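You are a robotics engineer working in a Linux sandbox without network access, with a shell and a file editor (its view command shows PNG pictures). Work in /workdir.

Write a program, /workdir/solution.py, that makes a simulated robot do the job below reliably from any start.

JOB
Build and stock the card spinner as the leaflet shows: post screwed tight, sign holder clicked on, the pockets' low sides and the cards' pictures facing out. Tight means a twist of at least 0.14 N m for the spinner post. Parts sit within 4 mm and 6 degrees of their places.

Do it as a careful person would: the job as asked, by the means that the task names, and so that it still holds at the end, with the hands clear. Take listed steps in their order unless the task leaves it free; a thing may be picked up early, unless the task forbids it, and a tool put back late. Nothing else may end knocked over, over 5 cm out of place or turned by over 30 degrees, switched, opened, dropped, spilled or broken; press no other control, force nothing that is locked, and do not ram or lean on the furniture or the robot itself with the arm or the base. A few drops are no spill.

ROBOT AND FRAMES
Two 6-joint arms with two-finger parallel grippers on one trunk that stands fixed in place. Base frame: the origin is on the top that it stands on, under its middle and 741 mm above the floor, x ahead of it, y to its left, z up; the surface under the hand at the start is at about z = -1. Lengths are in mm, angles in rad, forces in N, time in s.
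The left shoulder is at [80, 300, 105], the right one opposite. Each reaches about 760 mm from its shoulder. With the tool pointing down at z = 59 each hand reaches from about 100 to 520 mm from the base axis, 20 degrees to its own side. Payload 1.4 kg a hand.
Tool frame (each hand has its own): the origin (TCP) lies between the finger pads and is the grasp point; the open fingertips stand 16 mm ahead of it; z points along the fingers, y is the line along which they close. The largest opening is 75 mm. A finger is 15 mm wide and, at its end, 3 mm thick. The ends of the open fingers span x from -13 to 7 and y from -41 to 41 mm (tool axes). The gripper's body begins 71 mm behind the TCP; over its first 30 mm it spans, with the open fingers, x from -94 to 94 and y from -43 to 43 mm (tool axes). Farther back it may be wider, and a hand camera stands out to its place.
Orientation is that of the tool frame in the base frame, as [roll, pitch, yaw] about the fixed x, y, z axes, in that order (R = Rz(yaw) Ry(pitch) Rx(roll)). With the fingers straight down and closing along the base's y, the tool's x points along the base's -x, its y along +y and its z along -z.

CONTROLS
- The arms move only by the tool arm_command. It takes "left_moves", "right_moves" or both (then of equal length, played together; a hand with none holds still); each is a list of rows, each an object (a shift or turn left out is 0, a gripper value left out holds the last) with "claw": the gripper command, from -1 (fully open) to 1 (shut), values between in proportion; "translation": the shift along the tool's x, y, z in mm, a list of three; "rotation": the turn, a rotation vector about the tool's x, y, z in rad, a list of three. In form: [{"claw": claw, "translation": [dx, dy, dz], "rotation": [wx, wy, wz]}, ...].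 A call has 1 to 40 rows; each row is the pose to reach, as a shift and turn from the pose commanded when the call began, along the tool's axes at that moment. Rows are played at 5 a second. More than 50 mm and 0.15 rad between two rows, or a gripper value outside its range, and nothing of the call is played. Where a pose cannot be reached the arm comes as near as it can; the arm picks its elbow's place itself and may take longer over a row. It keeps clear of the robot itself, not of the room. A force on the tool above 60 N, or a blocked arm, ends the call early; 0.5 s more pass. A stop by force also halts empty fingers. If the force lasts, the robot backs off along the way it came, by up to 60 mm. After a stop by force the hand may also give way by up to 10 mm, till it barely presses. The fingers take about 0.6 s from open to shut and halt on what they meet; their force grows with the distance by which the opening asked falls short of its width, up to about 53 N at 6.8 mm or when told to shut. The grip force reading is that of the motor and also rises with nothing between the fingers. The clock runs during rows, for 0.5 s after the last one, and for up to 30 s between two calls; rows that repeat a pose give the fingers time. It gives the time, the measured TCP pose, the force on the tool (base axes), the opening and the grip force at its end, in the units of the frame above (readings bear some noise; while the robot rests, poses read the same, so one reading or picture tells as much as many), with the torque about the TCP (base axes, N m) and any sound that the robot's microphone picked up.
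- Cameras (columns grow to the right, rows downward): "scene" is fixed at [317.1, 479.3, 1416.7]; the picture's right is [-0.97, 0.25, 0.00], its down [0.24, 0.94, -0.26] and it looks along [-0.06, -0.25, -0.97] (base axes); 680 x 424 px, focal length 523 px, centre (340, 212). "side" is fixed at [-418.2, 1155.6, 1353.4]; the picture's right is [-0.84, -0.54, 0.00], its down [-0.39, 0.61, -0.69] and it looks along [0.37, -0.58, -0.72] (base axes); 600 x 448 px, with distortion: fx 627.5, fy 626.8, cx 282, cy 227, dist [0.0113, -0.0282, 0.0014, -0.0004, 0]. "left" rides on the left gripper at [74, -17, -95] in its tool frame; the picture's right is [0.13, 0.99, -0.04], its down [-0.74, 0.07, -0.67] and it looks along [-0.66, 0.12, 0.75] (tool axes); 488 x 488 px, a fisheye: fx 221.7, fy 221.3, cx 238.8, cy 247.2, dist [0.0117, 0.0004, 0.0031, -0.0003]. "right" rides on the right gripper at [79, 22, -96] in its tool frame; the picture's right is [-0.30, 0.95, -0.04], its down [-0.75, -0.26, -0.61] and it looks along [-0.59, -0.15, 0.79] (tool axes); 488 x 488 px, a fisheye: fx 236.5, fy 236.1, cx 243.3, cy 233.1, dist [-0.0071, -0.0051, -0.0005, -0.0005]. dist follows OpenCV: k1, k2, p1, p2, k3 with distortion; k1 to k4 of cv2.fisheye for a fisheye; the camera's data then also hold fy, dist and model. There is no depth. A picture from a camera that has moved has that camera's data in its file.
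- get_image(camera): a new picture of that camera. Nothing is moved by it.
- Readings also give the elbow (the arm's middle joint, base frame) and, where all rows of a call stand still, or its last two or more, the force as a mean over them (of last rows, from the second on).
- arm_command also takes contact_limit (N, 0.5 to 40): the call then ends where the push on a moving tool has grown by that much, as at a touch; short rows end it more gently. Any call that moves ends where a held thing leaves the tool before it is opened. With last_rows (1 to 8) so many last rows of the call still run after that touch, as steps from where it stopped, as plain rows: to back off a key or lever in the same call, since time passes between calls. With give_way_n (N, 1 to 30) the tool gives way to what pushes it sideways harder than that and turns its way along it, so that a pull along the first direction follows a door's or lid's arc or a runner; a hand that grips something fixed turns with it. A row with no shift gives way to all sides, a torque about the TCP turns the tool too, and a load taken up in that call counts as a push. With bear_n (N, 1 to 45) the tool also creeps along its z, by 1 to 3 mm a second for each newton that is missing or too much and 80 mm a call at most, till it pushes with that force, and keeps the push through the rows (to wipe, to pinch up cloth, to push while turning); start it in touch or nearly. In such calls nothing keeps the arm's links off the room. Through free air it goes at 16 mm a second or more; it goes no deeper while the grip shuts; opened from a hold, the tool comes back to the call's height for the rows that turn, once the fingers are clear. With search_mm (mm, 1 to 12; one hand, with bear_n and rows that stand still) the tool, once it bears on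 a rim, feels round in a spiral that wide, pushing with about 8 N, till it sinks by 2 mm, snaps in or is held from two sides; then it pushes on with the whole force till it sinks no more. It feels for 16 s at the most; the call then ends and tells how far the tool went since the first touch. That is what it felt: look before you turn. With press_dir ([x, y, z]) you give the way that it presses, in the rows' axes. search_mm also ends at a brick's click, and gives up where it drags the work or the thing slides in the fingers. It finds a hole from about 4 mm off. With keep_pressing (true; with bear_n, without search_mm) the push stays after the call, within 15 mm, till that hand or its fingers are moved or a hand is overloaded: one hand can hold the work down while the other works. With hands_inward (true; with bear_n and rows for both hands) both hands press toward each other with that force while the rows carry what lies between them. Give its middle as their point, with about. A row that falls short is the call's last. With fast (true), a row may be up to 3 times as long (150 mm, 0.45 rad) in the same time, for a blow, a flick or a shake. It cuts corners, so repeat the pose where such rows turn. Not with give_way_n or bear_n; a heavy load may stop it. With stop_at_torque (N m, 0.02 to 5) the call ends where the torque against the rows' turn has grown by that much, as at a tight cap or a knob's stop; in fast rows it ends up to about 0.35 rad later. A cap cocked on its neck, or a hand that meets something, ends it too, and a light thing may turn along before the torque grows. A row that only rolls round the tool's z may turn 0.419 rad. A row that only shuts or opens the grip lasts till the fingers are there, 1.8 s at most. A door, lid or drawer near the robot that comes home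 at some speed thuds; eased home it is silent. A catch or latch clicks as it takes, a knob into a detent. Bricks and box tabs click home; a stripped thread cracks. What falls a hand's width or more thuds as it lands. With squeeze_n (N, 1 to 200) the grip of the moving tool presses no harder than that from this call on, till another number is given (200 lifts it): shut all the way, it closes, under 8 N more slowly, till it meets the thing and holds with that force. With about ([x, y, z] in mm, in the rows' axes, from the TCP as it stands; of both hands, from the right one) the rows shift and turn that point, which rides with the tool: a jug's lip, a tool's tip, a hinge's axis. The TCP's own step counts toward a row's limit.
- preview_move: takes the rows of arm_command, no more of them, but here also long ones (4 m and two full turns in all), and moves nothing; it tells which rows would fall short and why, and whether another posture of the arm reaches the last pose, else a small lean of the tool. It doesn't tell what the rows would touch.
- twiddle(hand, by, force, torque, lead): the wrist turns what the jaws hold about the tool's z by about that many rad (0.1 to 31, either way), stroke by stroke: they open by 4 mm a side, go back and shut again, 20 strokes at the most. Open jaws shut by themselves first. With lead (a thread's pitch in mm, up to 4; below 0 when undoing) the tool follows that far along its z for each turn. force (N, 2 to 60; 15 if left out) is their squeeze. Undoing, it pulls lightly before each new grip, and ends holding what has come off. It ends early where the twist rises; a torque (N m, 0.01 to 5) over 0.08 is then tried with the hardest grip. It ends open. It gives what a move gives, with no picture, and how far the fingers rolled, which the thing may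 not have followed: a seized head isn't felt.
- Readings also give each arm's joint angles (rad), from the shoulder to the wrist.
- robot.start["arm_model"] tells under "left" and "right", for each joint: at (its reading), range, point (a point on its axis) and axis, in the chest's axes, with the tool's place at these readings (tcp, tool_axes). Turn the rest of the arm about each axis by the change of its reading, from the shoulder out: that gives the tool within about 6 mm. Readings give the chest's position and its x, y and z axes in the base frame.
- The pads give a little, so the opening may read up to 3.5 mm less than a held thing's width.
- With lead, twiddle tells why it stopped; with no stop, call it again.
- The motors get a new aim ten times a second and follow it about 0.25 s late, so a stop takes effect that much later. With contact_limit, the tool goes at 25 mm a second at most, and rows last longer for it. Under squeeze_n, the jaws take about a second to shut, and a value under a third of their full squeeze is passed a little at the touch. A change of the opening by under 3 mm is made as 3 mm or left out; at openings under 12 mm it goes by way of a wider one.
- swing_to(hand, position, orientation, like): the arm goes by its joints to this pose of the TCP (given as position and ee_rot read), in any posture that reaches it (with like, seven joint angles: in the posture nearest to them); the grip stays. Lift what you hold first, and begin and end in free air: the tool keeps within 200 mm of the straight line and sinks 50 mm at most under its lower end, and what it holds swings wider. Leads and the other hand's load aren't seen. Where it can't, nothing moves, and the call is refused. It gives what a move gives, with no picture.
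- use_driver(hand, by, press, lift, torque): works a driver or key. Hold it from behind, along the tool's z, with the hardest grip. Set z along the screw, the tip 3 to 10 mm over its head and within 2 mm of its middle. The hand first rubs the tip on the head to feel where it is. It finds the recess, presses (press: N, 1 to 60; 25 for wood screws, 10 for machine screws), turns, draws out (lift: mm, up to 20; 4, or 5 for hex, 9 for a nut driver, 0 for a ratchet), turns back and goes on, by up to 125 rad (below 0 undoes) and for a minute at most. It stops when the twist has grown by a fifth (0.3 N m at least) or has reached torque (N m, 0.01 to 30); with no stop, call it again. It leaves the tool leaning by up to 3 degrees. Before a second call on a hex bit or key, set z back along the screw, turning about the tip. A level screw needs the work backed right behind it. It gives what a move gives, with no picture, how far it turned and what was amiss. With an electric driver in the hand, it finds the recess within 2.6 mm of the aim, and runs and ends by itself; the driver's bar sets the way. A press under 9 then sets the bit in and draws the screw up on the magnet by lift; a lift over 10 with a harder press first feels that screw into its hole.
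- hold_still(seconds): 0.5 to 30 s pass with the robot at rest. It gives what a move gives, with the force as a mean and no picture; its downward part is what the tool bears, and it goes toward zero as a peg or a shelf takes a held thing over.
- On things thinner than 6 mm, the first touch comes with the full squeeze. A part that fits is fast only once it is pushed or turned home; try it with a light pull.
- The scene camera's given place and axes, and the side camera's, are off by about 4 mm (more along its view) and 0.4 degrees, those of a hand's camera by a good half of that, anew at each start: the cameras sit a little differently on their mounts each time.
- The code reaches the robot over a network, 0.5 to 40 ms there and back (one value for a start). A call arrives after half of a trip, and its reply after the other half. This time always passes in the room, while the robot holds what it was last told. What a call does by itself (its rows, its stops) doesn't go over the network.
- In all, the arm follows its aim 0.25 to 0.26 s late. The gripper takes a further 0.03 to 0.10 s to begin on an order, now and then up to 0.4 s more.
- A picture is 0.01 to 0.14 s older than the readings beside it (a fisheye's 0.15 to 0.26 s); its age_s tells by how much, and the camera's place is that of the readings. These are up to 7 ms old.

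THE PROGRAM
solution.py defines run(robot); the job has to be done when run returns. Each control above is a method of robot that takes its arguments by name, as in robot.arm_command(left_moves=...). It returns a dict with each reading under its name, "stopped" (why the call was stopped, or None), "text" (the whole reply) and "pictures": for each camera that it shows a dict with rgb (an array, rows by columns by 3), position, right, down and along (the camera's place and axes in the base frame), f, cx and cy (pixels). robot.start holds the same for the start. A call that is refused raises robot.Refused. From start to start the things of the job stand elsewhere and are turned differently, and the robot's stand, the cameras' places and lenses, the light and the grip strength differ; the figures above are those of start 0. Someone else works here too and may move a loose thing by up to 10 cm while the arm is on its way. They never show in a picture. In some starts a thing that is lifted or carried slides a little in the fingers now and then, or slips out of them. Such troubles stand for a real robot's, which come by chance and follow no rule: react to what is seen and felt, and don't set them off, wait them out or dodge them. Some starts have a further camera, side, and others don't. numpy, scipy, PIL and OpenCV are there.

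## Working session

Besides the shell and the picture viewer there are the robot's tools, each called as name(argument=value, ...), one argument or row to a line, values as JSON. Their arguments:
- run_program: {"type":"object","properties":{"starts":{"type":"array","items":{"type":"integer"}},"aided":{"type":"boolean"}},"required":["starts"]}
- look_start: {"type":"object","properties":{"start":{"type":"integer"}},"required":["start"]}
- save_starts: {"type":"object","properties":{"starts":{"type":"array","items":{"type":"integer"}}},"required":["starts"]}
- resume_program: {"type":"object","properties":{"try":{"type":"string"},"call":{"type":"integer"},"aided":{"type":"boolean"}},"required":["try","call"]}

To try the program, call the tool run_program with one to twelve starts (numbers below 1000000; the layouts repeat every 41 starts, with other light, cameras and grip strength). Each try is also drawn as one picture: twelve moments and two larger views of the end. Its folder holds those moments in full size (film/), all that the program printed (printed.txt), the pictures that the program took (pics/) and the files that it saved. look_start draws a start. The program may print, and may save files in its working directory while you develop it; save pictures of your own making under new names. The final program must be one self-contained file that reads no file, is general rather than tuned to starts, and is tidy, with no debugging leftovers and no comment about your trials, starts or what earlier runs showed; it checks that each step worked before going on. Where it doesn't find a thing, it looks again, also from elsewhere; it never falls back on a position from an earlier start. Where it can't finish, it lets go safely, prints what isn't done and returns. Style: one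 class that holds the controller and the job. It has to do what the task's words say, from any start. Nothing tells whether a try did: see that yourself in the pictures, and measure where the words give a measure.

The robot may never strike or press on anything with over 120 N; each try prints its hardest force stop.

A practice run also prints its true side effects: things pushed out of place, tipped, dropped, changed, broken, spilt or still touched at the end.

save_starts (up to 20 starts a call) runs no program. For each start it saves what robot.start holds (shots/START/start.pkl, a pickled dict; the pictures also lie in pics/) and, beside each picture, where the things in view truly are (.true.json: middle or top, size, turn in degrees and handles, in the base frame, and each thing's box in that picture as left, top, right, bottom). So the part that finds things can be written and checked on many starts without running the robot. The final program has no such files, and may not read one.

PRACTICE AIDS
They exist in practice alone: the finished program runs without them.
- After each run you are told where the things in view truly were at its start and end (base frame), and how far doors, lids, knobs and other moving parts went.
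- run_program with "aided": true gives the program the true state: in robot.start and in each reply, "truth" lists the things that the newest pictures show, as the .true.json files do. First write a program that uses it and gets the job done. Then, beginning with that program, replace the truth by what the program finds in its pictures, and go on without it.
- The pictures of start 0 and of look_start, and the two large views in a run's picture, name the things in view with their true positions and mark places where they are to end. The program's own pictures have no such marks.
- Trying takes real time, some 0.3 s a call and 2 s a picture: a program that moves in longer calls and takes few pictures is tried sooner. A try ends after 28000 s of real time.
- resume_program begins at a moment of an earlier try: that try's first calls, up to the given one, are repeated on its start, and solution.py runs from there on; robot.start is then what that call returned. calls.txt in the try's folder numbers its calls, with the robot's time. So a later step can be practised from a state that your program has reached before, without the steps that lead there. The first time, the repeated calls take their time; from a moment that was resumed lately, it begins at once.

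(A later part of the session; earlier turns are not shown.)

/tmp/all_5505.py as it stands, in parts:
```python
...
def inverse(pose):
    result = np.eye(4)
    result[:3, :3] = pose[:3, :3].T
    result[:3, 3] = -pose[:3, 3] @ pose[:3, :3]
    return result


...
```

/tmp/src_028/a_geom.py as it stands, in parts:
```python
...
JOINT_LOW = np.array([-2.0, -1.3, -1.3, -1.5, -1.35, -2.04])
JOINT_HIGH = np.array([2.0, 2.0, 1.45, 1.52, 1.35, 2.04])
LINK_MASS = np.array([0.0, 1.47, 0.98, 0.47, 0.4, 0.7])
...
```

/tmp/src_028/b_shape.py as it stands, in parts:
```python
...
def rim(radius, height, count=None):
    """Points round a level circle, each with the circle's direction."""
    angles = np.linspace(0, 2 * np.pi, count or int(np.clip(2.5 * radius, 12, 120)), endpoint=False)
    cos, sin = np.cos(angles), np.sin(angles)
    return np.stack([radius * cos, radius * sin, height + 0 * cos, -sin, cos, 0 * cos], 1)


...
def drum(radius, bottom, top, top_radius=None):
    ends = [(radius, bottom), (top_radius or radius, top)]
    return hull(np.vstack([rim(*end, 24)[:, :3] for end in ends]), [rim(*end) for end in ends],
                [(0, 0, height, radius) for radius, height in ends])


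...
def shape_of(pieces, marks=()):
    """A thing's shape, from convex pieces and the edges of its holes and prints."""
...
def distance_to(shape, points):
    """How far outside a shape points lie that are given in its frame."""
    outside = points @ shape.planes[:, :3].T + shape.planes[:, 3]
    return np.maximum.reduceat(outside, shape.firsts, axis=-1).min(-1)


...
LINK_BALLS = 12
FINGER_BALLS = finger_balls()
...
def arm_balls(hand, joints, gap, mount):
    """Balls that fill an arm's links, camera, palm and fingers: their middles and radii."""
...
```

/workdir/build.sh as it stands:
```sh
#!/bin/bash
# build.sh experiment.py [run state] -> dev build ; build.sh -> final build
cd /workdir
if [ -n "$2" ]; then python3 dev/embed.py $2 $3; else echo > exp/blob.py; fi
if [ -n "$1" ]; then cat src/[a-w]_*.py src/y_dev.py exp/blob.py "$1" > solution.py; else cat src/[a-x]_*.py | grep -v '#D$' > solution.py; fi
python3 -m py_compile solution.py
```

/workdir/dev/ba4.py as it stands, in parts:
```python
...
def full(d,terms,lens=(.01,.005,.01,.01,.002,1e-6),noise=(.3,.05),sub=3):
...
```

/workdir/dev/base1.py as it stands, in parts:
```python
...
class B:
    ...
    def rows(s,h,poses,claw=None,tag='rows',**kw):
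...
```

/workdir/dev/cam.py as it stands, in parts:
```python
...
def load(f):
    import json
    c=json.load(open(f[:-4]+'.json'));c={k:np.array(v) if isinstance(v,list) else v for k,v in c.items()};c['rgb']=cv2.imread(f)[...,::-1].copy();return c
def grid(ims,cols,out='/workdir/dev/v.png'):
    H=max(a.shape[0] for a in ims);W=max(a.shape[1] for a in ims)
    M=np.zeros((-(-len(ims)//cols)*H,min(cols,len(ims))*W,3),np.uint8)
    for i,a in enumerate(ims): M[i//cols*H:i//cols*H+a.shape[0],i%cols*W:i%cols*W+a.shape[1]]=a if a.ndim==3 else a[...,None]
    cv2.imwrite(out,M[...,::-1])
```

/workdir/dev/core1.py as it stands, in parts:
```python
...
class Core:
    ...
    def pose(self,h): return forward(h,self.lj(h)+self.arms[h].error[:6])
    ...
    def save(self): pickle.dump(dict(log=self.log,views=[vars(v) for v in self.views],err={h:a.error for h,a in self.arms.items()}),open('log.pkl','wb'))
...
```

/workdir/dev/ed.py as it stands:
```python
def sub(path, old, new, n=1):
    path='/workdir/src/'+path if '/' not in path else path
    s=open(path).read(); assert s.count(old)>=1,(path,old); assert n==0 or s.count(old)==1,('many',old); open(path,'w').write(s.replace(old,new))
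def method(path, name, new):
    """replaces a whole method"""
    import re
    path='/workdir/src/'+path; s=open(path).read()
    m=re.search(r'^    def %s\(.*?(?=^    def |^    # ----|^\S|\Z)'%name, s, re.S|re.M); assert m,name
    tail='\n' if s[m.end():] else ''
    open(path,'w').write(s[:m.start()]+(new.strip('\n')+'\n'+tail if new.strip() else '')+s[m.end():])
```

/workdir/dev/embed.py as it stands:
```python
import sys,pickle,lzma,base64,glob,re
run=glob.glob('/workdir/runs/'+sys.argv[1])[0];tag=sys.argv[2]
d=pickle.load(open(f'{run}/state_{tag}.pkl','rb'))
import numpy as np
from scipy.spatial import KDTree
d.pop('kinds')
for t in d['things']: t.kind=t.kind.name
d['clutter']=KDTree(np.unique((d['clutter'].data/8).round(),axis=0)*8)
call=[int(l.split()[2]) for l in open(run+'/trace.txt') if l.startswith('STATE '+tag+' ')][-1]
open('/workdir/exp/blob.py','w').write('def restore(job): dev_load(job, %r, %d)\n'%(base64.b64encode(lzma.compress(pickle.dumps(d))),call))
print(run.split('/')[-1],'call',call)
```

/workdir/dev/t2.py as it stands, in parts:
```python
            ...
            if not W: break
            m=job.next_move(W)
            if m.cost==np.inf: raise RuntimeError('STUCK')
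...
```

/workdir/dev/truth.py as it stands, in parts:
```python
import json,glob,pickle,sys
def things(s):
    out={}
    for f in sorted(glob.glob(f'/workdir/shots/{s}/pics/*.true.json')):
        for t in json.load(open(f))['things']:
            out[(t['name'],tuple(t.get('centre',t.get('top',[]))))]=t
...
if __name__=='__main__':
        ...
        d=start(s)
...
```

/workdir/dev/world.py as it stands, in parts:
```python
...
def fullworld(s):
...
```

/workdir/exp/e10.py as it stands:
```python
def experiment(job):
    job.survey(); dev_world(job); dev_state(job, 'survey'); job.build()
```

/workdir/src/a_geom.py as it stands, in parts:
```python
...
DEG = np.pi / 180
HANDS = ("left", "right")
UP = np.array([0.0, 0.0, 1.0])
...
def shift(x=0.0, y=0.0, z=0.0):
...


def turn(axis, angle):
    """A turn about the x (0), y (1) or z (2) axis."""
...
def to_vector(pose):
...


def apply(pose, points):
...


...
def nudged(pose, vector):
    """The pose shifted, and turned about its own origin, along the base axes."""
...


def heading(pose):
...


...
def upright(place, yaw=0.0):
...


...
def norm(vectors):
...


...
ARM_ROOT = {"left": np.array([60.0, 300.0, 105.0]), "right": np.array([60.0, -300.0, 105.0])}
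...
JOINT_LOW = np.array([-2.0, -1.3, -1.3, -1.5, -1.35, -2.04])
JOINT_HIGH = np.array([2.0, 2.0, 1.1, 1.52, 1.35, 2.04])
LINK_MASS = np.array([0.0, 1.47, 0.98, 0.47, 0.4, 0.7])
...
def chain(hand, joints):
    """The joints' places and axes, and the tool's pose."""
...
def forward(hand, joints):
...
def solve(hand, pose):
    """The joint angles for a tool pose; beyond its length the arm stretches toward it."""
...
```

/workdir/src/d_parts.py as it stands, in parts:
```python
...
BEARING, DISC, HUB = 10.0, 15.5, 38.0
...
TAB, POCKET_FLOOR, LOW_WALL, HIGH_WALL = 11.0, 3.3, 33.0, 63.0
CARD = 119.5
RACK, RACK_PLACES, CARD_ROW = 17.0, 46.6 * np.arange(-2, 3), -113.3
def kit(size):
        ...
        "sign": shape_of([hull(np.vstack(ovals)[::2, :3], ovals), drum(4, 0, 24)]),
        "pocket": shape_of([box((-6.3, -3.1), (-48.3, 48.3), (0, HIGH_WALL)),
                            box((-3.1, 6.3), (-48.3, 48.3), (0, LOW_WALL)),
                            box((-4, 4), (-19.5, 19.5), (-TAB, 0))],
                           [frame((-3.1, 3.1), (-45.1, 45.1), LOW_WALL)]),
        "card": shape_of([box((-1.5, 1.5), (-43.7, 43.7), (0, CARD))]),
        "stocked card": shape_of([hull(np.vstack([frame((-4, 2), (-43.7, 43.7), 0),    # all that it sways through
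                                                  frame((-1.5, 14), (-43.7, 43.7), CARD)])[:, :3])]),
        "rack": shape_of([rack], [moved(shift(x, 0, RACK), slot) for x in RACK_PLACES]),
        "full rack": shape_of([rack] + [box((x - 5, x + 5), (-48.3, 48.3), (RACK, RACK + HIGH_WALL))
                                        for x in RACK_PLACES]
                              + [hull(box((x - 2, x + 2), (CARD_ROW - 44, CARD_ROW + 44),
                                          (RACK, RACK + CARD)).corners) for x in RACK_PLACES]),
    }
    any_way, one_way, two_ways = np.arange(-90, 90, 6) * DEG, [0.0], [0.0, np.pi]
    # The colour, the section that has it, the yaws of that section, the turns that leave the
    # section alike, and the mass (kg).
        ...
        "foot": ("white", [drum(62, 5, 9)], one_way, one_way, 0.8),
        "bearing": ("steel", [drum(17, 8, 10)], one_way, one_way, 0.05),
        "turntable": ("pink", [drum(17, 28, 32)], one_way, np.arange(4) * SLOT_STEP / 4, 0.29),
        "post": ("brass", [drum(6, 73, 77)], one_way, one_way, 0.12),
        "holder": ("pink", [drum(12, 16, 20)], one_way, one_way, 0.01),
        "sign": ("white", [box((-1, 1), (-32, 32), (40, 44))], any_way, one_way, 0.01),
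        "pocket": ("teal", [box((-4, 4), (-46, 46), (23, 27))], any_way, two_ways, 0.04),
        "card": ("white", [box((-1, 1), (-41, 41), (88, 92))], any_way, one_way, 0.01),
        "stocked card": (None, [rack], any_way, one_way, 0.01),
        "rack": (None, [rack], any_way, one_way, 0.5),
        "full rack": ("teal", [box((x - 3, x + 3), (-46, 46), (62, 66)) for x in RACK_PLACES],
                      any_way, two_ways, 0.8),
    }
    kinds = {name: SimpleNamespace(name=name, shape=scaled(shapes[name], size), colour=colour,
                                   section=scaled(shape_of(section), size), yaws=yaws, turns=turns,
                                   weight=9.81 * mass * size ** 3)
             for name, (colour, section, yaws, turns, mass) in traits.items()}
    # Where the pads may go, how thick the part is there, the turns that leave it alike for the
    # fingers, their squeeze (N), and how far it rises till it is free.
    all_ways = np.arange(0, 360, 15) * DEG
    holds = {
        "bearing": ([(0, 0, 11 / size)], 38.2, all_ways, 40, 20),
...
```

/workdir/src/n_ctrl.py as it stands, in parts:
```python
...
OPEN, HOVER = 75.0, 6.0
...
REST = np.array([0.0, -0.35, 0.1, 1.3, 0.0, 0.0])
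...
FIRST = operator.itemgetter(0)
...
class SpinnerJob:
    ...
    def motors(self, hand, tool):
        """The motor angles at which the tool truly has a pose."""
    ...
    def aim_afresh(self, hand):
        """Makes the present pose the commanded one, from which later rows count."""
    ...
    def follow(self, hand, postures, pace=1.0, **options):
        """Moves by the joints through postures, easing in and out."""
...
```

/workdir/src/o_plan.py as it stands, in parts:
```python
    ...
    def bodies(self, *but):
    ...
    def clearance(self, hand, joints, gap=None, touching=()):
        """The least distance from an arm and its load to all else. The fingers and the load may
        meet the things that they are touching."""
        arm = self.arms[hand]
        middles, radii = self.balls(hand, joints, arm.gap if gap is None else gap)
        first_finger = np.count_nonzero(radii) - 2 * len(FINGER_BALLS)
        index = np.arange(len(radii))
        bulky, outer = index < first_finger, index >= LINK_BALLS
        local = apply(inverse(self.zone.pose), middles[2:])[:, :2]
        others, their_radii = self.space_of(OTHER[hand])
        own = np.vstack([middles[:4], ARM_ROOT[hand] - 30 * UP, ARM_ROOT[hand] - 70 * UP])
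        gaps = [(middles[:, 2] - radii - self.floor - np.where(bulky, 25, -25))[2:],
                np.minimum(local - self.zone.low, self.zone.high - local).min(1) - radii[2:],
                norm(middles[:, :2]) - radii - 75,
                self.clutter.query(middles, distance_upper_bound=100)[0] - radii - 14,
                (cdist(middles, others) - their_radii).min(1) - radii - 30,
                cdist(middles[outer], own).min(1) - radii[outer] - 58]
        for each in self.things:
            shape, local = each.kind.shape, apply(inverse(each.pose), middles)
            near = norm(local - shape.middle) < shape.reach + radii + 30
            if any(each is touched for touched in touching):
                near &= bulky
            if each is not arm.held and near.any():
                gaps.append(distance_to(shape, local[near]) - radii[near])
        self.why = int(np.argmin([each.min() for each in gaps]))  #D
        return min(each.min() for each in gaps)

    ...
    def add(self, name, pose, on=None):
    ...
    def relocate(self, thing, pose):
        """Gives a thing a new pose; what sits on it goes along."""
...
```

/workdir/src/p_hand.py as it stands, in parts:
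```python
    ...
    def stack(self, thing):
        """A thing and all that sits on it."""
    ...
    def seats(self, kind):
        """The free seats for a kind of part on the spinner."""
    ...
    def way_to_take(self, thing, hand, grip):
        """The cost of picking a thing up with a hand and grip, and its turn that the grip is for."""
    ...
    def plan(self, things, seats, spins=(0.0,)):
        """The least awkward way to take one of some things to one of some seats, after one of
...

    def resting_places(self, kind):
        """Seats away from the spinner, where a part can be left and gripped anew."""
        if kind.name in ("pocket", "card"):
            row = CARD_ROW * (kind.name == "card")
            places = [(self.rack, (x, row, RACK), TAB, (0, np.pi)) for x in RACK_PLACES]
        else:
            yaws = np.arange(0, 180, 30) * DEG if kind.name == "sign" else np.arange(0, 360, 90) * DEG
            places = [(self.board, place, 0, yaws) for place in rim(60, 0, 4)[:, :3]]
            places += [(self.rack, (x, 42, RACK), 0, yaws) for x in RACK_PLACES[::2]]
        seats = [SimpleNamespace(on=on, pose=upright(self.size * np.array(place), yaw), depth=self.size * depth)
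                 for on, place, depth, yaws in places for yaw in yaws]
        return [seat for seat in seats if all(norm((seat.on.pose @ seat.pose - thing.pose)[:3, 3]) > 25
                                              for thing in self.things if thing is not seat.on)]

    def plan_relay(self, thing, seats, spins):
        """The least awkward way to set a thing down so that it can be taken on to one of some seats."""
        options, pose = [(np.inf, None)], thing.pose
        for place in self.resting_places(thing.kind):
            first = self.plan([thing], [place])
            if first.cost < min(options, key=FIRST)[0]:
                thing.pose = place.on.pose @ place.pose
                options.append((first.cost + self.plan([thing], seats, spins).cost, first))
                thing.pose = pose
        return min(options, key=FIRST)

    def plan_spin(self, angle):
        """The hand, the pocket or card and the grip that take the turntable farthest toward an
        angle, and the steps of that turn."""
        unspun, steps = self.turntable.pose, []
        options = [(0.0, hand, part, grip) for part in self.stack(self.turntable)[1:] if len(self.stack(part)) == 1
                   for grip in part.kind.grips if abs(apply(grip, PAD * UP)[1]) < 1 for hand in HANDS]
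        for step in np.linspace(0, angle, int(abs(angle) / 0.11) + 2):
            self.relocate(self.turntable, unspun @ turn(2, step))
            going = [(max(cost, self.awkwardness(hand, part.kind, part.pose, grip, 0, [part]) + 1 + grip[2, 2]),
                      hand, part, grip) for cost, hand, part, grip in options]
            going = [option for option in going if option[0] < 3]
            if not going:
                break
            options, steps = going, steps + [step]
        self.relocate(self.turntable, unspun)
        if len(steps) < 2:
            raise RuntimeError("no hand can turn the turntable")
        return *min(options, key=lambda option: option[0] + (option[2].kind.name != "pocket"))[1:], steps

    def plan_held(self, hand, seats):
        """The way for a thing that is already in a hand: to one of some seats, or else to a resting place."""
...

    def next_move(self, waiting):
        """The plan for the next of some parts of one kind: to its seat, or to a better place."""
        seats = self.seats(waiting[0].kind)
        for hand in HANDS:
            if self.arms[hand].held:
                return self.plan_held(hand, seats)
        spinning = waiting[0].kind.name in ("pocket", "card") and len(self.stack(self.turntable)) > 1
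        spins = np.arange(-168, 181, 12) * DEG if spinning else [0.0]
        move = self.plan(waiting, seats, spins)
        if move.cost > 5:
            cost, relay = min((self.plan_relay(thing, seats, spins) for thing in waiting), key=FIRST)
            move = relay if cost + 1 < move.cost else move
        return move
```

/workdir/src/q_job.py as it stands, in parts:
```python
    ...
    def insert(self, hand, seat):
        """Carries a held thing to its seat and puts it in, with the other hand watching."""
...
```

```bash
cd /workdir/dev && cat > t21.py <<'E'
from world import *
for s in map(int,sys.argv[1:]):
  job=fullworld(s);t=job.sign
  print(s,'sign',t.pose[:3,3],heading(t.pose)/DEG,'foot',job.foot.pose[:3,3])
  for L in([job.bearing],[job.turntable],[job.post],[job.holder]):
    L[0].pose=shift(z=-500)@L[0].pose
  for hi in (1.1,1.2,1.45):
    JOINT_HIGH[2]=hi
    W=sorted([(*job.way_to_take(t,h,g),h,g) for g in t.kind.grips for h in HANDS],key=FIRST)
    print(hi,[(round(c,1),h[0],round(np.arctan2(-g[2,0],-g[2,2])/DEG),round(a/DEG),round(job.motors(h,t.pose@turn(2,a)@g)[2],2)) for c,a,h,g in W if c<9].__repr__().replace('np.float64',''))
E
python3 t21.py 1 40 20; grep -h -B2 -A1 "would meet" ../runs/028_start150/trace.txt | cut -c1-330 | head -8; grep -l "would meet" ../runs/*/trace.txt
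```

```text
1 sign [445.   297.     5.85] 161.0 foot [417.69 142.32  -3.24]
1.1 [((0.3), 'l', -8, 0, (0.07)), ((0.4), 'l', -16, 0, (0.11)), ((0.4), 'l', 0, 0, (0.01)), ((0.4), 'l', -24, 0, (0.15)), ((0.6), 'l', 16, 180, (-0.02)), ((0.6), 'l', 8, 180, (-0.08)), ((0.6), 'l', -32, 0, (0.18)), ((0.6), 'l', 24, 180, (0.03)), ((1.0), 'l', -40, 0, (0.2))]
1.2 [((0.3), 'l', -8, 0, (0.07)), ((0.4), 'l', -16, 0, (0.11)), ((0.4), 'l', 0, 0, (0.01)), ((0.4), 'l', -24, 0, (0.15)), ((0.6), 'l', 16, 180, (-0.02)), ((0.6), 'l', 8, 180, (-0.08)), ((0.6), 'l', -32, 0, (0.18)), ((0.6), 'l', 24, 180, (0.03)), ((1.0), 'l', -40, 0, (0.2))]
1.45 [((0.3), 'l', -8, 0, (0.07)), ((0.4), 'l', -16, 0, (0.11)), ((0.4), 'l', 0, 0, (0.01)), ((0.4), 'l', -24, 0, (0.15)), ((0.6), 'l', 16, 180, (-0.02)), ((0.6), 'l', 8, 180, (-0.08)), ((0.6), 'l', -32, 0, (0.18)), ((0.6), 'l', 24, 180, (0.03)), ((1.0), 'l', -40, 0, (0.2))]
40 sign [194.   572.     3.96] -149.0 foot [247.47 396.37  -4.66]
1.1 [((0.0), 'l', 0, 180, (0.25)), ((0.0), 'l', 8, 180, (0.33)), ((0.1), 'l', 16, 180, (0.41)), ((0.1), 'l', -16, 0, (0.59)), ((0.2), 'l', -8, 180, (0.16)), ((0.3), 'l', 24, 180, (0.48)), ((0.3), 'l', -24, 0, (0.65)), ((0.5), 'l', 32, 180, (0.55)), ((0.5), 'l', -32, 0, (0.71)), ((0.7), 'l', 40, 180, (0.62)), ((0.7), 'l', -40, 0, (0.75)), ((1.0), 'l', 48, 180, (0.68))]
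1.2 [((0.0), 'l', 0, 180, (0.25)), ((0.0), 'l', 8, 180, (0.33)), ((0.1), 'l', 16, 180, (0.41)), ((0.1), 'l', -16, 0, (0.59)), ((0.2), 'l', -8, 180, (0.16)), ((0.3), 'l', 24, 180, (0.48)), ((0.3), 'l', -24, 0, (0.65)), ((0.5), 'l', 32, 180, (0.55)), ((0.5), 'l', -32, 0, (0.71)), ((0.7), 'l', 40, 180, (0.62)), ((0.7), 'l', -40, 0, (0.75)), ((1.0), 'l', 48, 180, (0.68))]
1.45 [((0.0), 'l', 0, 180, (0.25)), ((0.0), 'l', 8, 180, (0.33)), ((0.1), 'l', 16, 180, (0.41)), ((0.1), 'l', -16, 0, (0.59)), ((0.2), 'l', -8, 180, (0.16)), ((0.3), 'l', 24, 180, (0.48)), ((0.3), 'l', -24, 0, (0.65)), ((0.5), 'l', 32, 180, (0.55)), ((0.5), 'l', -32, 0, (0.71)), ((0.7), 'l', 40, 180, (0.62)), ((0.7), 'l', -40, 0, (0.75)), ((1.0), 'l', 48, 180, (0.68))]
20 sign [455.   249.     8.43] -13.0 foot [347.02  84.45  -0.04]
1.1 [((0.6), 'l', 0, 180, (-0.12)), ((0.6), 'l', -8, 180, (-0.11)), ((0.7), 'l', 8, 0, (-0.15)), ((0.7), 'l', -16, 180, (-0.1)), ((0.7), 'l', 16, 0, (-0.14)), ((0.8), 'l', -24, 180, (-0.1)), ((0.9), 'l', 24, 0, (-0.13)), ((1.0), 'l', -32, 180, (-0.11)), ((1.1), 'l', 32, 0, (-0.12)), ((1.3), 'l', -40, 180, (-0.13)), ((1.4), 'l', 40, 0, (-0.13)), ((2.0), 'l', 48, 0, (-0.15))]
1.2 [((0.6), 'l', 0, 180, (-0.12)), ((0.6), 'l', -8, 180, (-0.11)), ((0.7), 'l', 8, 0, (-0.15)), ((0.7), 'l', -16, 180, (-0.1)), ((0.7), 'l', 16, 0, (-0.14)), ((0.8), 'l', -24, 180, (-0.1)), ((0.9), 'l', 24, 0, (-0.13)), ((1.0), 'l', -32, 180, (-0.11)), ((1.1), 'l', 32, 0, (-0.12)), ((1.3), 'l', -40, 180, (-0.13)), ((1.4), 'l', 40, 0, (-0.13)), ((2.0), 'l', 48, 0, (-0.15))]
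1.45 [((0.6), 'l', 0, 180, (-0.12)), ((0.6), 'l', -8, 180, (-0.11)), ((0.7), 'l', 8, 0, (-0.15)), ((0.7), 'l', -16, 180, (-0.1)), ((0.7), 'l', 16, 0, (-0.14)), ((0.8), 'l', -24, 180, (-0.1)), ((0.9), 'l', 24, 0, (-0.13)), ((1.0), 'l', -32, 180, (-0.11)), ((1.1), 'l', 32, 0, (-0.12)), ((1.3), 'l', -40, 180, (-0.13)), ((1.4), 'l', 40, 0, (-0.13)), ((2.0), 'l', 48, 0, (-0.15))]
fit 20 bearing [116] share [0.65] 75 d [ 1.4  0.4 -0.1 -0.   0.   0. ] err [-0.6 -1.9 -0.4] tilt 0.0/0
   settle [-0.7  0.2 -0.6] bias [0. 0. 0.]
  118 l glide<take_hold 4 [208.4 215.   28.5] lag [ 0.  -0.4  4.5] F [0 0 0] Tz -0.01 gap 51.0 0.1 t 234.6 left hand out of reach, approached as far as the arm can: row 4 (row 4: the arm would meet the robot's body; short by 4.0 mm and 0.0 rad)
  119 l aim_afresh<glide 0 [208.2 214.7  28.6] lag [-0.2 -0.3  0.1] F [0 0 1] Tz -0.04 gap 51.0 0.0 t 235.3
  120 l glide<settle 4 [208.3 214.5  28.6] lag [ 0.  -0.7  8.6] F [0 1 0] Tz -0.04 gap 51.0 0.0 t 236.2 left hand out of reach, approached as far as the arm can: row 2 (row 2: the arm would meet the robot's body; short by 4.0 mm and 0.0 rad)
  121 l aim_afresh<glide 0 [208.2 214.4  28.6] lag [-0.2 -0.3 -0. ] F [1 0 0] Tz -0.01 gap 51.0 0.1 t 236.9
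  122 l glide<settle 7 [208.  214.3  28.3] lag [-0.2 -1.6 16.4] F [0 0 0] Tz -0.03 gap 51.0 0.1 t 237.8 left hand out of reach, approached as far as the arm can: row 2 (row 2: the arm would meet the robot's body; short by 4.0 mm and 0.0 rad)
  123 l aim_afresh<glide 0 [208.  214.2  28.3] lag [0.  0.1 0. ] F [1 0 0] Tz 0.0 gap 51.0 0.1 t 238.5
../runs/015_start4/trace.txt
../runs/028_start150/trace.txt
```

```bash
cd /workdir/dev && cat > t21.py <<'E'
from world import *
def stocked(job):
  for L in([job.bearing],[job.turntable],[job.post],job.pockets,job.cards):
    for t in L:
      seat=job.seats(t.kind)[0];t.pose=seat.on.pose@seat.pose;t.on=seat.on
      if t.kind.name=='card': t.kind=job.kinds['stocked card']
for s in (map(int,sys.argv[2:]) if len(sys.argv)>2 else range(int(sys.argv[1]),41,2)):
  job=fullworld(s);stocked(job);P=job.turntable.pose;out=[]
  for t in (job.holder,job.sign):
    o=[]
    for a in range(0,72,12):
      job.relocate(job.turntable,P@turn(2,a*DEG))
      take=min(job.way_to_take(t,h,g)[0] for g in t.kind.grips for h in HANDS)
      o.append('%.1f/%.0f'%(take,job.plan([t],job.seats(t.kind)).cost))
    seat=job.seats(t.kind)[0];out.append(' '.join(o) if len(set(x[:1]+x[3:] for x in o))>1 else o[0]);d=norm((t.pose-job.foot.pose)[:2,3]);t.pose=seat.on.pose@seat.pose;t.on=seat.on;out.append('d%d |'%d)
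  print(s,*out,flush=True)
E
export OMP_NUM_THREADS=1 OPENBLAS_NUM_THREADS=1; (timeout 560 python3 t21.py 0 > /tmp/p0.txt 2>&1 & timeout 560 python3 t21.py 1 > /tmp/p1.txt 2>&1; wait); sort -n /tmp/p0.txt /tmp/p1.txt
```

```text
0 0.0/1 d182 | 1.2/2 0.8/2 1.2/2 0.7/2 0.7/2 0.7/2 d149 |
1 0.5/1 d173 | inf/inf inf/inf inf/inf 3.1/inf inf/inf inf/inf d157 |
2 0.0/1 d225 | 0.2/2 d188 |
3 0.0/1 d153 | 0.3/1 d134 |
4 0.0/1 d199 | 0.4/1 d181 |
5 0.0/1 d203 | 0.5/2 0.7/2 0.8/3 0.9/2 0.9/3 0.5/2 d153 |
6 0.0/1 d232 | 0.1/1 d213 |
7 0.0/1 d228 | 0.2/1 d249 |
8 0.0/0 d207 | 0.1/1 0.1/1 0.1/1 0.1/2 0.1/1 0.1/1 d237 |
9 0.0/1 d207 | 0.2/1 d201 |
10 0.6/1 d134 | 0.7/2 d150 |
11 0.0/1 d215 | 0.6/inf d159 |
12 0.0/0 d257 | 0.0/1 d223 |
13 0.6/1 d138 | 0.4/1 d152 |
14 0.0/1 d220 | 0.1/1 d227 |
15 0.0/0 d226 | 0.0/1 d274 |
16 0.0/1 d186 | 2.3/inf 2.1/inf 2.2/inf 2.2/inf 1.5/inf 1.8/inf d139 |
17 0.0/0 d218 | 0.0/1 d185 |
18 0.0/1 d163 | 0.4/1 d154 |
19 0.1/1 d174 | 0.6/2 d181 |
20 0.0/1 d180 | 0.7/4 0.7/inf 0.7/4 0.7/inf 0.7/4 0.7/3 d196 |
21 0.0/1 d210 | 0.3/2 d189 |
22 0.0/1 d204 | 0.3/2 d199 |
23 0.0/1 d207 | 0.3/1 d208 |
24 1.0/1 0.9/1 0.7/1 0.6/1 0.7/1 0.7/1 d137 | 0.1/1 d131 |
25 0.0/1 d229 | 1.2/2 1.0/2 0.8/2 0.8/2 1.1/2 1.0/2 d196 |
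26 0.0/1 d157 | 0.7/3 0.7/4 0.7/3 0.7/4 0.7/3 0.7/3 d129 |
27 0.0/1 d198 | 0.0/1 d196 |
28 0.0/1 d167 | 2.0/inf d140 |
29 0.0/1 d201 | 0.3/2 d185 |
30 0.3/0 d155 | 0.6/inf d153 |
31 0.0/1 d227 | 0.5/inf d191 |
32 0.2/1 d144 | 0.1/1 d171 |
33 0.0/0 0.0/1 0.0/1 0.1/1 0.1/1 0.0/0 d155 | 0.1/1 d184 |
34 0.0/1 d213 | 0.2/1 d152 |
35 0.0/1 d181 | 0.4/2 d159 |
36 0.0/0 d207 | 0.0/2 0.0/2 0.0/3 0.0/inf 0.0/inf 0.0/3 d232 |
37 0.5/1 d138 | 0.6/2 d165 |
38 1.0/1 1.1/1 0.9/1 0.8/1 0.8/1 1.1/1 d128 | 0.1/1 d169 |
39 0.0/1 d196 | 0.8/inf 0.8/inf 0.8/inf 1.0/inf 1.1/inf 1.4/inf d177 |
40 0.0/0 d197 | 0.2/inf d183 |
```

```bash
cd /workdir && cat > /tmp/e.py <<'E'
import sys; sys.path.insert(0,'/workdir/dev')
from ed import *
method('p_hand.py','resting_places','''
    def resting_places(self, thing):
        """Free seats away from the spinner, where a part can be left and gripped anew."""
        kind = thing.kind
        if kind.name in ("pocket", "card"):
            row = CARD_ROW * (kind.name == "card")
            places = [(self.rack, (x, row, RACK), TAB, (0, np.pi)) for x in RACK_PLACES]
        else:
            yaws = np.arange(0, 180, 30) * DEG if kind.name == "sign" else np.arange(0, 360, 90) * DEG
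            places = [(self.board, place, 0, yaws) for place in rim(60, 0, 4)[:, :3]]
            places += [(self.rack, (x, 42, RACK), 0, yaws) for x in RACK_PLACES[::2]]
        seats = [SimpleNamespace(on=on, pose=upright(self.size * np.array(place), yaw), depth=self.size * depth)
                 for on, place, depth, yaws in places for yaw in yaws]
        return [seat for seat in seats
                if all(distance_to(shape, apply(inverse(pose) @ seat.on.pose @ seat.pose, kind.shape.corners)).min() > 12
                       for shape, pose in self.bodies(thing, seat.on))]
''')
sub('p_hand.py','self.resting_places(thing.kind)','self.resting_places(thing)',0)
sub('p_hand.py','''    def plan_spin(self''','''    def plan_room(self, thing):
        """A way to set the holder or the sign aside, if the stocked spinner would keep the hands from it."""
        pose, places = thing.pose, []
        below = self.holder.kind.seats[0] if thing is self.sign else np.eye(4)
        seats = [SimpleNamespace(on=self.post, pose=below @ each, depth=thing.kind.depth) for each in thing.kind.seats]
        self.add("stock", self.turntable.pose)
        if min(self.way_to_take(thing, hand, grip)[0] for grip in thing.kind.grips for hand in HANDS) > 3:
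            for place in self.resting_places(thing):
                thing.pose = place.on.pose @ place.pose
                places += [place] * (self.plan([thing], seats).cost < 3)
        thing.pose = pose
        self.things.pop()
        return self.plan([thing], places)

    def plan_spin(self''')
sub('p_hand.py','[place] * (self.plan([thing], seats).cost < 3)','[place] if self.plan([thing], seats).cost < 3 else []')
method('p_hand.py','next_move','''
    def next_move(self, waiting):
        """The plan for the next of some parts of one kind: to its seat, or to a better place."""
        kind, bare = waiting[0].kind, len(self.stack(self.turntable)) == 1
        seats = self.seats(kind)
        for hand, arm in self.arms.items():
            if arm.held:
                return self.plan_held(hand, seats if arm.held.kind is kind else [])
        for thing in (self.holder, self.sign) if bare and kind.name == "pocket" else ():
            if (move := self.plan_room(thing)).cost < np.inf:
                return move
        spins = np.arange(-168, 181, 12) * DEG if kind.name in ("pocket", "card") and not bare else [0.0]
        move = self.plan(waiting, seats, spins)
        if move.cost > 5:
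            cost, relay = min((self.plan_relay(thing, seats, spins) for thing in waiting), key=FIRST)
            move = relay if cost + 1 < move.cost else move
        return move
''')
sub('d_parts.py','''        "rack": shape_of(''','''        "stock": shape_of([drum(97, 0, DISC + POCKET_FLOOR + CARD, 103)]),    # the room that pockets and cards take
        "rack": shape_of(''')
sub('d_parts.py','''        "stocked card": (None, [rack], any_way, one_way, 0.01),
        "rack": (None, [rack], any_way, one_way, 0.5),
''','')
sub('d_parts.py','''    kinds = {name: SimpleNamespace(name=name''','''    traits.update({name: (None, [rack], any_way, one_way, 0.01) for name in ("stocked card", "stock", "rack")})
    kinds = {name: SimpleNamespace(name=name''')
E
python3 /tmp/e.py && ./build.sh exp/e10.py && cd dev && export OMP_NUM_THREADS=1 OPENBLAS_NUM_THREADS=1 && (timeout 560 python3 t2.py x 1 16 0 26 27 > /tmp/p0.txt 2>&1 & timeout 560 python3 t2.py x 28 40 39 38 36 22 > /tmp/p1.txt 2>&1; wait); sort -n /tmp/p0.txt /tmp/p1.txt
```

```text
 0 93 l0|l0|l0|l0l1l1(96)l1(96)l1|l2l3(84)l3r4(84)r4|l1|l2| 25
 1 93 l0|l0|l1|l0l1(-48)l1(-60)l2(-96)l3|l3l3(36)r3(72)r3(72)r2|l1|STUCK 31
16 93 l0|l0|l0|l0l0l1l2(108)l1|l1(-72)l2(-60)l2(-72)l3(-48)l3|l1|l2>rackl1| 29
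22 99 l1|l1|r1|r0r1r1(-132)r1r1|r3r3(48)r3r4r1>rack(84)r2|r1|l2| 36
26 99 l1|l1|l1|r0r1r1(-156)r0r1|r2l2(-60)r2(-72)r3(-72)r2|l1|l3| 27
27 99 l1|l0|l1|r1l1r2r2(-156)r2|r3l2(-48)r3r2>rackl2r2>rack(84)r2|l1|l1| 64
28 99 r0|l1|r1|r0r1r1(-120)r1r2|r2(-60)r2(-72)r2(-72)r2(-48)r3|r1|l2>boardr2| 35
36 90 l0|l0|l0|l0l1(12)l0(-60)l0STUCK 9
38 93 l1|l0|l0|l0l0l1(-48)l1(-72)l1|l1l2(48)l2(84)l2(72)l2|l1|l1| 26
39 99 l1|l0|l1|l1r1r1l2(-96)r1|l3r3l3(112/168)r2(120)l2|l1|l1>boardl1| 30
40 90 l0|l0|l0|l0l1l0l1r6>rack(-84)l0|l1l1(-72)l0(-72)l0(-72)l0|l0|l0>boardl1| 27
```

```bash
cd /workdir && grep -E "^MOVE|^route" runs/028_start150/trace.txt | tail -2; cat > exp/e11.py <<'E'
def experiment(job):
    import re
    hand='left'; arm=job.arms[hand]
    for h, a in job.arms.items():
        raised = solve(h, nudged(a.read, np.r_[0, 0, 45, -0.14 * chain(h, a.joints)[1][1]]))
        job.follow(h, [np.minimum(raised, JOINT_HIGH), np.r_[a.joints[0], REST[1:]]], gap=OPEN)
    job.aim_afresh(hand); out=[]
    for n in range(500):
        j=job.rng.uniform([-1.5,-0.7,0,-0.9,-0.9,-1.9],[1.5,0.9,0,1.4,0.9,1.9])
        if n%2: j[4:]*=0.3
        E=np.arange(0.6,1.5,0.025); rows=[]
        for e in E:
            j[2]=e; v=to_vector(inverse(arm.sent)@forward(hand,j)).tolist(); rows.append({'translation':v[:3],'rotation':v[3:]})
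        try: t=job.robot.preview_move(left_moves=rows)['text']
        except Exception as x: t='ERR '+str(x)
        out.append((j.copy(),t))
    pickle.dump(out,open('prev.pkl','wb'))
E
./build.sh exp/e11.py
```

```text
MOVE bearing left 0.42 to foot pitch 32 [ 0.  0. 11.] call 113 t 198.0
route left 1 [-0.7  -0.69  1.08  0.76  0.37 -0.59]
```

run_program(
  starts=[0],
  aided=true,
)

```text
start 0: the program ran to its end; ended at 11 s after 503 calls; force stops 0; side effects: none; picture: runs/029_start0/film.png
truly, at the start (base frame, mm): thrust bearing middle [223.0, 329.0, 13.0], turned -27.0 degrees; spinner turntable middle [300.0, 475.0, 27.0], turned 118.0 degrees; oval sign middle [396.0, 327.0, 40.0], turned 86.0 degrees; card pocket middle [241.0, -55.0, 42.0], turned 90.0 degrees; sleeved greeting middle [245.0, -168.0, 75.0], turned -90.0 degrees; card pocket middle [287.0, -55.0, 42.0], turned 90.0 degrees; sleeved greeting middle [291.0, -168.0, 75.0], turned -90.0 degrees; card pocket middle [334.0, -55.0, 42.0], turned 90.0 degrees; sleeved greeting middle [338.0, -168.0, 75.0], turned -90.0 degrees; card pocket middle [380.0, -55.0, 42.0], turned 89.0 degrees; sleeved greeting middle [384.0, -168.0, 75.0], turned -90.0 degrees; card pocket middle [427.0, -55.0, 42.0], turned 90.0 degrees; sleeved greeting middle [431.0, -168.0, 75.0], turned -90.0 degrees; spinner post middle [331.0, 315.0, 66.0], turned 41.0 degrees; sign holder middle [279.0, 331.0, 22.0], turned 70.0 degrees; spinner foot middle [379.0, 178.0, 42.0], turned -99.0 degrees
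truly, at the end (base frame, mm): thrust bearing middle [223.0, 329.0, 13.0], turned -27.0 degrees; spinner turntable middle [300.0, 475.0, 27.0], turned 118.0 degrees; oval sign middle [396.0, 327.0, 40.0], turned 86.0 degrees; card pocket middle [241.0, -55.0, 42.0], turned 90.0 degrees; sleeved greeting middle [245.0, -168.0, 75.0], turned -90.0 degrees; card pocket middle [287.0, -55.0, 42.0], turned 90.0 degrees; sleeved greeting middle [291.0, -168.0, 75.0], turned -90.0 degrees; card pocket middle [334.0, -55.0, 42.0], turned 90.0 degrees; sleeved greeting middle [338.0, -168.0, 75.0], turned -90.0 degrees; card pocket middle [380.0, -55.0, 42.0], turned 89.0 degrees; sleeved greeting middle [384.0, -168.0, 75.0], turned -90.0 degrees; card pocket middle [427.0, -55.0, 42.0], turned 90.0 degrees; sleeved greeting middle [431.0, -168.0, 75.0], turned -90.0 degrees; spinner post middle [331.0, 315.0, 66.0], turned 41.0 degrees; sign holder middle [279.0, 331.0, 22.0], turned 70.0 degrees; tea towel middle [317.0, -440.0, 20.0], its own corners [[330.0, -567.0, 0.0], [369.0, -425.0, 1.0], [284.0, -351.0, 0.0], [228.0, -516.0, 0.0]], 22% lying open
```

```bash
cd /workdir/dev && cat > t22.py <<'E'
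from lib import *
import re,collections
D=pickle.load(open('/workdir/runs/029_start0/prev.pkl','rb'))
print(D[0][1][:600]);E=np.arange(0.6,1.5,0.025)
R=[];C=collections.Counter()
for j,t in D:
    m=re.search(r'rows? (\d+)[^:;]*: ([a-z][^;,)]*)',t)
    C[m and m[2]]+=1
    R.append([*j[[0,1,3,4,5]],E[int(m[1])-1] if m else 1.5,bool(m and 'body' in m[2])])
print(C);R=np.array(R);np.save('/tmp/R.npy',R)
E
python3 t22.py
```

```text
every row is in reach
Counter({"the arm would meet the robot's body": 330, None: 165, 'joint 6 at its end (1 is at the shoulder': 3, 'joint 4 at its end (1 is at the shoulder': 2})
```

```bash
cd /workdir/dev && rm -f v.png && cat > t22.py <<'E'
from lib import *
R=np.load('/tmp/R.npy');R=R[(R[:,6]>0)|(R[:,5]==1.5)]
ims=[]
for a,b,xr,yr in((1,2,(-.75,.95),(-1,1.5)),(0,1,(-1.6,1.6),(-.75,.95))):
  im=np.full((420,520,3),255,np.uint8)
  for r in R:
    p=(int((r[a]-xr[0])/(xr[1]-xr[0])*500),int((yr[1]-r[b])/(yr[1]-yr[0])*420))
    cv2.putText(im,'%d'%round(r[5]*10) if r[5]<1.5 else '.',p,0,.35,(200,0,0) if r[5]<1.16 else (0,120,0) if r[5]<1.36 else (0,0,0))
  ims.append(im)
grid(ims[:1],1)
E
python3 t22.py
```

```text
(no output)
```

View /workdir/dev/v.png

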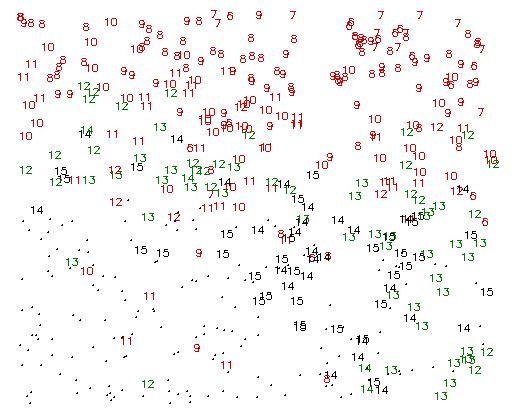

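```bash
cd /workdir/dev && sed -n '/^def finger_balls/,/^LINK = /p' ../src/b_shape.py && cat > t22.py <<'E'
from world import *
R=np.load('/tmp/R.npy');job=fullworld(0);mount=job.arms['left'].mount;root=ARM_ROOT['left']
B=R[(R[:,6]>0)&(R[:,5]>0.61)];out=[]
for r in B:
    j=np.r_[r[:2],r[5]-.0125,r[2:5]];m,rad=arm_balls('left',j,75,mount);o=np.arange(len(rad))>=LINK_BALLS
    own=np.vstack([m[:4],root-30*UP,root-70*UP]);d=cdist(m[o],own)-rad[o,None]-58;k=np.unravel_index(d.argmin(),d.shape)
    out.append([*j,d.min(),*k,*(m[o][k[0]]-root),(norm(m[:,:2])-rad-75).min(),m[o][:,2].min()])
out=np.array(out);out=out[out[:,-1]>-10];print(len(out),np.percentile(out[:,6],[0,10,25,50,75,90,100]))
np.set_printoptions(precision=1);print(out[np.argsort(-out[:,6])][:36:2]);print(out[np.argsort(out[:,6])][:8])
j=np.array([-0.7,-0.69,1.12,0.76,0.37,-0.59]);m,rad=arm_balls('left',j,75,mount);own=np.vstack([m[:4],root-30*UP,root-70*UP]);print((cdist(m[o],own)-rad[o,None]-58).min(0))
E
python3 t22.py
```

```text
def finger_balls():
    """Balls that fill the finger on the tool's +y side."""
    balls = [(x, y, -64, 8) for x in np.linspace(-87, 0, 7) for y in (8, 28)]
    for z in (13, 9, 4, -2, -9, -17, -27, -38, -48):
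        back, thickness = (np.interp(-z, -FINGER[:, 0], FINGER[:, i]) for i in (1, 2))
        radius = thickness / 2
        balls += [(x, radius, z, radius) for x in np.linspace(back + 1.3 * radius, 6.5 - radius, 4)]
    return np.array(balls)


LINK_BALLS = 12
FINGER_BALLS = finger_balls()
PALM_BALLS = np.array([(x, y, -72, 12) for x in np.linspace(-83, -5, 6) for y in (-31, -15, 0, 15, 31)]
                      + [(-44, 0, -110, 34), (-44, 0, -150, 34), (-78, 0, -95, 18)])


def arm_balls(hand, joints, gap, mount):
    """Balls that fill an arm's links, camera, palm and fingers: their middles and radii."""
    places, axes, tool = chain(hand, joints)
    fingers, camera = FINGER_BALLS + [0, gap / 2, 0, 0], apply(mount, -12 * UP)
    balls = np.vstack([np.r_[camera, 18], np.linspace((-5, 0, -126, 7), np.r_[camera, 7], 7)[:-1],
                       PALM_BALLS, fingers, fingers * [1, -1, 1, 1]])
    links = np.vstack([np.linspace(places[1], places[2], 5), np.linspace(places[2], places[3], 6)[1:],
                       places[4], places[4] + 55 * axes[4]])
    return np.vstack([links, apply(tool, balls[:, :3])]), np.r_[[46] * LINK_BALLS, balls[:, 3]]


LINK = shape_of([box((-40, 295), (-42, 42), (-42, 70))])
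73 [-28.79 -23.   -17.03 -11.02   7.11 136.19 214.89]
[[  -1.4    0.4    0.7   -0.8   -0.9    0.3  214.9   38.     2.    64.3 -352.6   33.2   -5.6    5.1]
 [  -1.5   -0.5    0.9   -0.1    0.1   -1.7  165.7   38.     1.    28.2 -228.5  151.   -73.8  163.5]
 [  -1.4   -0.     1.1   -0.7   -0.2    1.5  159.2   38.     1.    30.1 -268.    41.4  -46.3   44.4]
 [  -1.4   -0.3    1.    -0.3   -0.2   -0.2  140.4    0.     0.   -28.6 -230.7  -37.   -71.6   61.7]
 [  -1.3   -0.3    1.1   -0.6   -0.7   -0.5  135.2    0.     0.   -47.  -224.    10.5  -88.6  115.5]
 [  -1.3   -0.5    1.3   -0.1    0.     0.    51.5    0.     5.    24.7 -123.9  -87.     3.7    0.7]
 [  -1.1   -0.3    1.     0.9   -0.1    1.8   20.1   93.     0.    19.1  -99.3  -27.1   32.8   -4. ]
 [   1.    -0.     0.7    1.3    0.     1.    14.6  135.     0.    55.6   92.2    5.3  198.5   34.7]
 [  -0.9   -0.6    1.1    0.9   -0.6    1.6    8.3  101.     0.    29.1  -79.9  -33.4   58.8    3.5]
 [  -1.1   -0.5    1.1    0.4    0.     0.1    7.1    0.     0.    42.2  -81.9  -41.3   39.     4.5]
 [  -1.2   -0.3    0.8    1.2   -0.3   -0.2    3.5    0.     1.   -28.3  -72.9   83.6    6.1   49.6]
 [  -1.2    0.     0.6    1.4   -0.2    0.    -0.1    0.     2.     7.   -91.1  102.9    0.    56.3]
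 [   0.3   -0.6    0.8    1.    -0.1    0.    -5.2    0.     1.    55.9   -3.1   60.9  145.3   73.9]
 [   0.7   -0.6    0.8    1.    -0.1   -0.    -7.6    0.     0.    55.    11.7   56.   103.1   70.8]
 [  -0.2   -0.6    0.9    1.2    0.1   -0.5   -8.4   52.     0.    71.6   14.8   17.   147.    42.5]
 [   0.3   -0.     1.     0.7    0.9    0.2   -8.7    0.     0.    43.3   67.8    4.4  193.5   -7.3]
 [  -0.2   -0.7    1.     0.7    0.3    0.3   -9.3    0.     0.    77.5   27.2   13.8  184.9   54.3]
 [  -1.2   -0.2    0.9    0.8    0.2    0.   -10.7    0.     0.    30.8  -79.5    2.9   38.6   -7.7]]
[[ -0.3  -0.3   0.9   1.3   0.   -0.2 -28.8   0.    1.   12.9 -42.9  81.  163.6  45.4]
 [ -0.4  -0.3   0.8   1.3  -0.    0.4 -28.2   0.    1.   45.5   7.7  83.6 157.   48.4]
 [ -0.8  -0.6   0.8   1.3  -0.2   0.4 -28.    0.    1.   21.9   7.6  86.9  70.6  82. ]
 [  1.1  -0.7   0.8   1.3   0.1  -1.4 -27.   89.    0.   33.7  49.2  28.1  50.1  71.2]
 [ -0.3  -0.3   0.8   1.2  -0.2   0.1 -24.4   0.    1.   40.9 -31.9  79.1 156.5  46.1]
 [  0.2  -0.2   0.7   1.3  -0.2   0.3 -23.7   0.    1.   49.9  24.9  78.6 172.8  45.4]
 [ -0.2   0.1   0.7   1.3  -0.2   0.3 -23.4   0.    1.   77.8  -3.5  62.2 179.4  14. ]
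 [  1.1  -0.1   0.8   1.2   0.2  -0.1 -23.1   0.    1.   45.4  43.6  67.7 168.8  34.9]]
[  6.   60.  107.  159.8  15.   23.3]
```

```bash
cd /workdir && cat > /tmp/e.py <<'E'
import sys; sys.path.insert(0,'/workdir/dev')
from ed import *
sub('a_geom.py','[2.0, 2.0, 1.1, 1.52','[2.0, 2.0, 1.45, 1.52')
sub('b_shape.py','''LINK = shape_of''','''def self_clearance(hand, middles, radii):
    """The least distance from the balls of a hand to its arm's root, and from all to the trunk."""
    root = np.vstack([middles[:4], ARM_ROOT[hand] - 30 * UP, ARM_ROOT[hand] - 70 * UP])
    return min((cdist(middles, root).min(1) - radii)[LINK_BALLS:].min() - 58, (norm(middles[:, :2]) - radii).min() - 75)


LINK = shape_of''',0) if 0 else None
s=open('/workdir/src/b_shape.py').read()
s=s.replace('''\nLINK = shape_of''','''\ndef self_clearance(hand, middles, radii):
    """The least distance from the balls of a hand to its arm's root, and from all to the trunk."""
    root = np.vstack([middles[:4], ARM_ROOT[hand] - 30 * UP, ARM_ROOT[hand] - 70 * UP])
    return min((cdist(middles, root).min(1) - radii)[LINK_BALLS:].min() - 58, (norm(middles[:, :2]) - radii).min() - 75)


LINK = shape_of''')
open('/workdir/src/b_shape.py','w').write(s)
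sub('o_plan.py','''        first_finger = np.count_nonzero(radii) - 2 * len(FINGER_BALLS)
        index = np.arange(len(radii))
        bulky, outer = index < first_finger, index >= LINK_BALLS
''','''        bulky = np.arange(len(radii)) < np.count_nonzero(radii) - 2 * len(FINGER_BALLS)
''')
sub('o_plan.py','''        own = np.vstack([middles[:4], ARM_ROOT[hand] - 30 * UP, ARM_ROOT[hand] - 70 * UP])
''','''        own = self_clearance(hand, middles, radii)
        if own < 45:    # the robot guards itself too, by its motors' angles
            own = min(own, self_clearance(hand, *arm_balls(hand, joints, OPEN, arm.mount)) - 8)
''')
sub('o_plan.py','''                norm(middles[:, :2]) - radii - 75,
''','')
sub('o_plan.py''','''- radii - 30,
                cdist(middles[outer], own).min(1) - radii[outer] - 58]''','- radii - 30, own]')
E
python3 /tmp/e.py && ./build.sh exp/e10.py && cd dev && export OMP_NUM_THREADS=1 OPENBLAS_NUM_THREADS=1 && (timeout 560 python3 t2.py x 27 22 > /tmp/p0.txt 2>&1 & timeout 560 python3 t2.py x 40 36 > /tmp/p1.txt 2>&1; wait); sort -n /tmp/p0.txt /tmp/p1.txt; cat > t23.py <<'E'
from world import *
job=fullworld(1)
for L in([job.bearing],[job.turntable],[job.post]):
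    for t in L:
      seat=job.seats(t.kind)[0];t.pose=seat.on.pose@seat.pose;t.on=seat.on
thing=job.sign;self=job
seats = [SimpleNamespace(on=self.post, pose=self.holder.kind.seats[0] @ each, depth=thing.kind.depth) for each in thing.kind.seats]
self.add("stock", self.turntable.pose)
print(min(self.way_to_take(thing, hand, grip)[0] for grip in thing.kind.grips for hand in HANDS))
for place in self.resting_places(thing):
    thing.pose = place.on.pose @ place.pose
    print('%.1f'%self.plan([thing], seats).cost,end=' ')
E
python3 t23.py
```

```text
22 99 l1|l1|r1|r1r1(84)r0r1(138/144)r0|r3r3r4(72)r3(84)l5|r1|l2| 30
27 99 l0|l0|l1|l1l1r1r2(-108)r2|r3l2(-48)r3r2>rackl2r2>rack(84)r2|l1|l1| 63
36 90 l0|l0|l0|l0l0l0(-72)l1STUCK 10
40 90 l0|l0|l0|l0l1l0(-24)l2STUCK 10
2.93194000804559
1.2 1.2 1.3 1.4 1.9 1.3 1.2 1.2 1.3 1.4 1.4 1.3 1.2 1.2 1.3 1.5 1.4 1.3 1.2 1.2 1.3 1.9 1.8 1.3 
```

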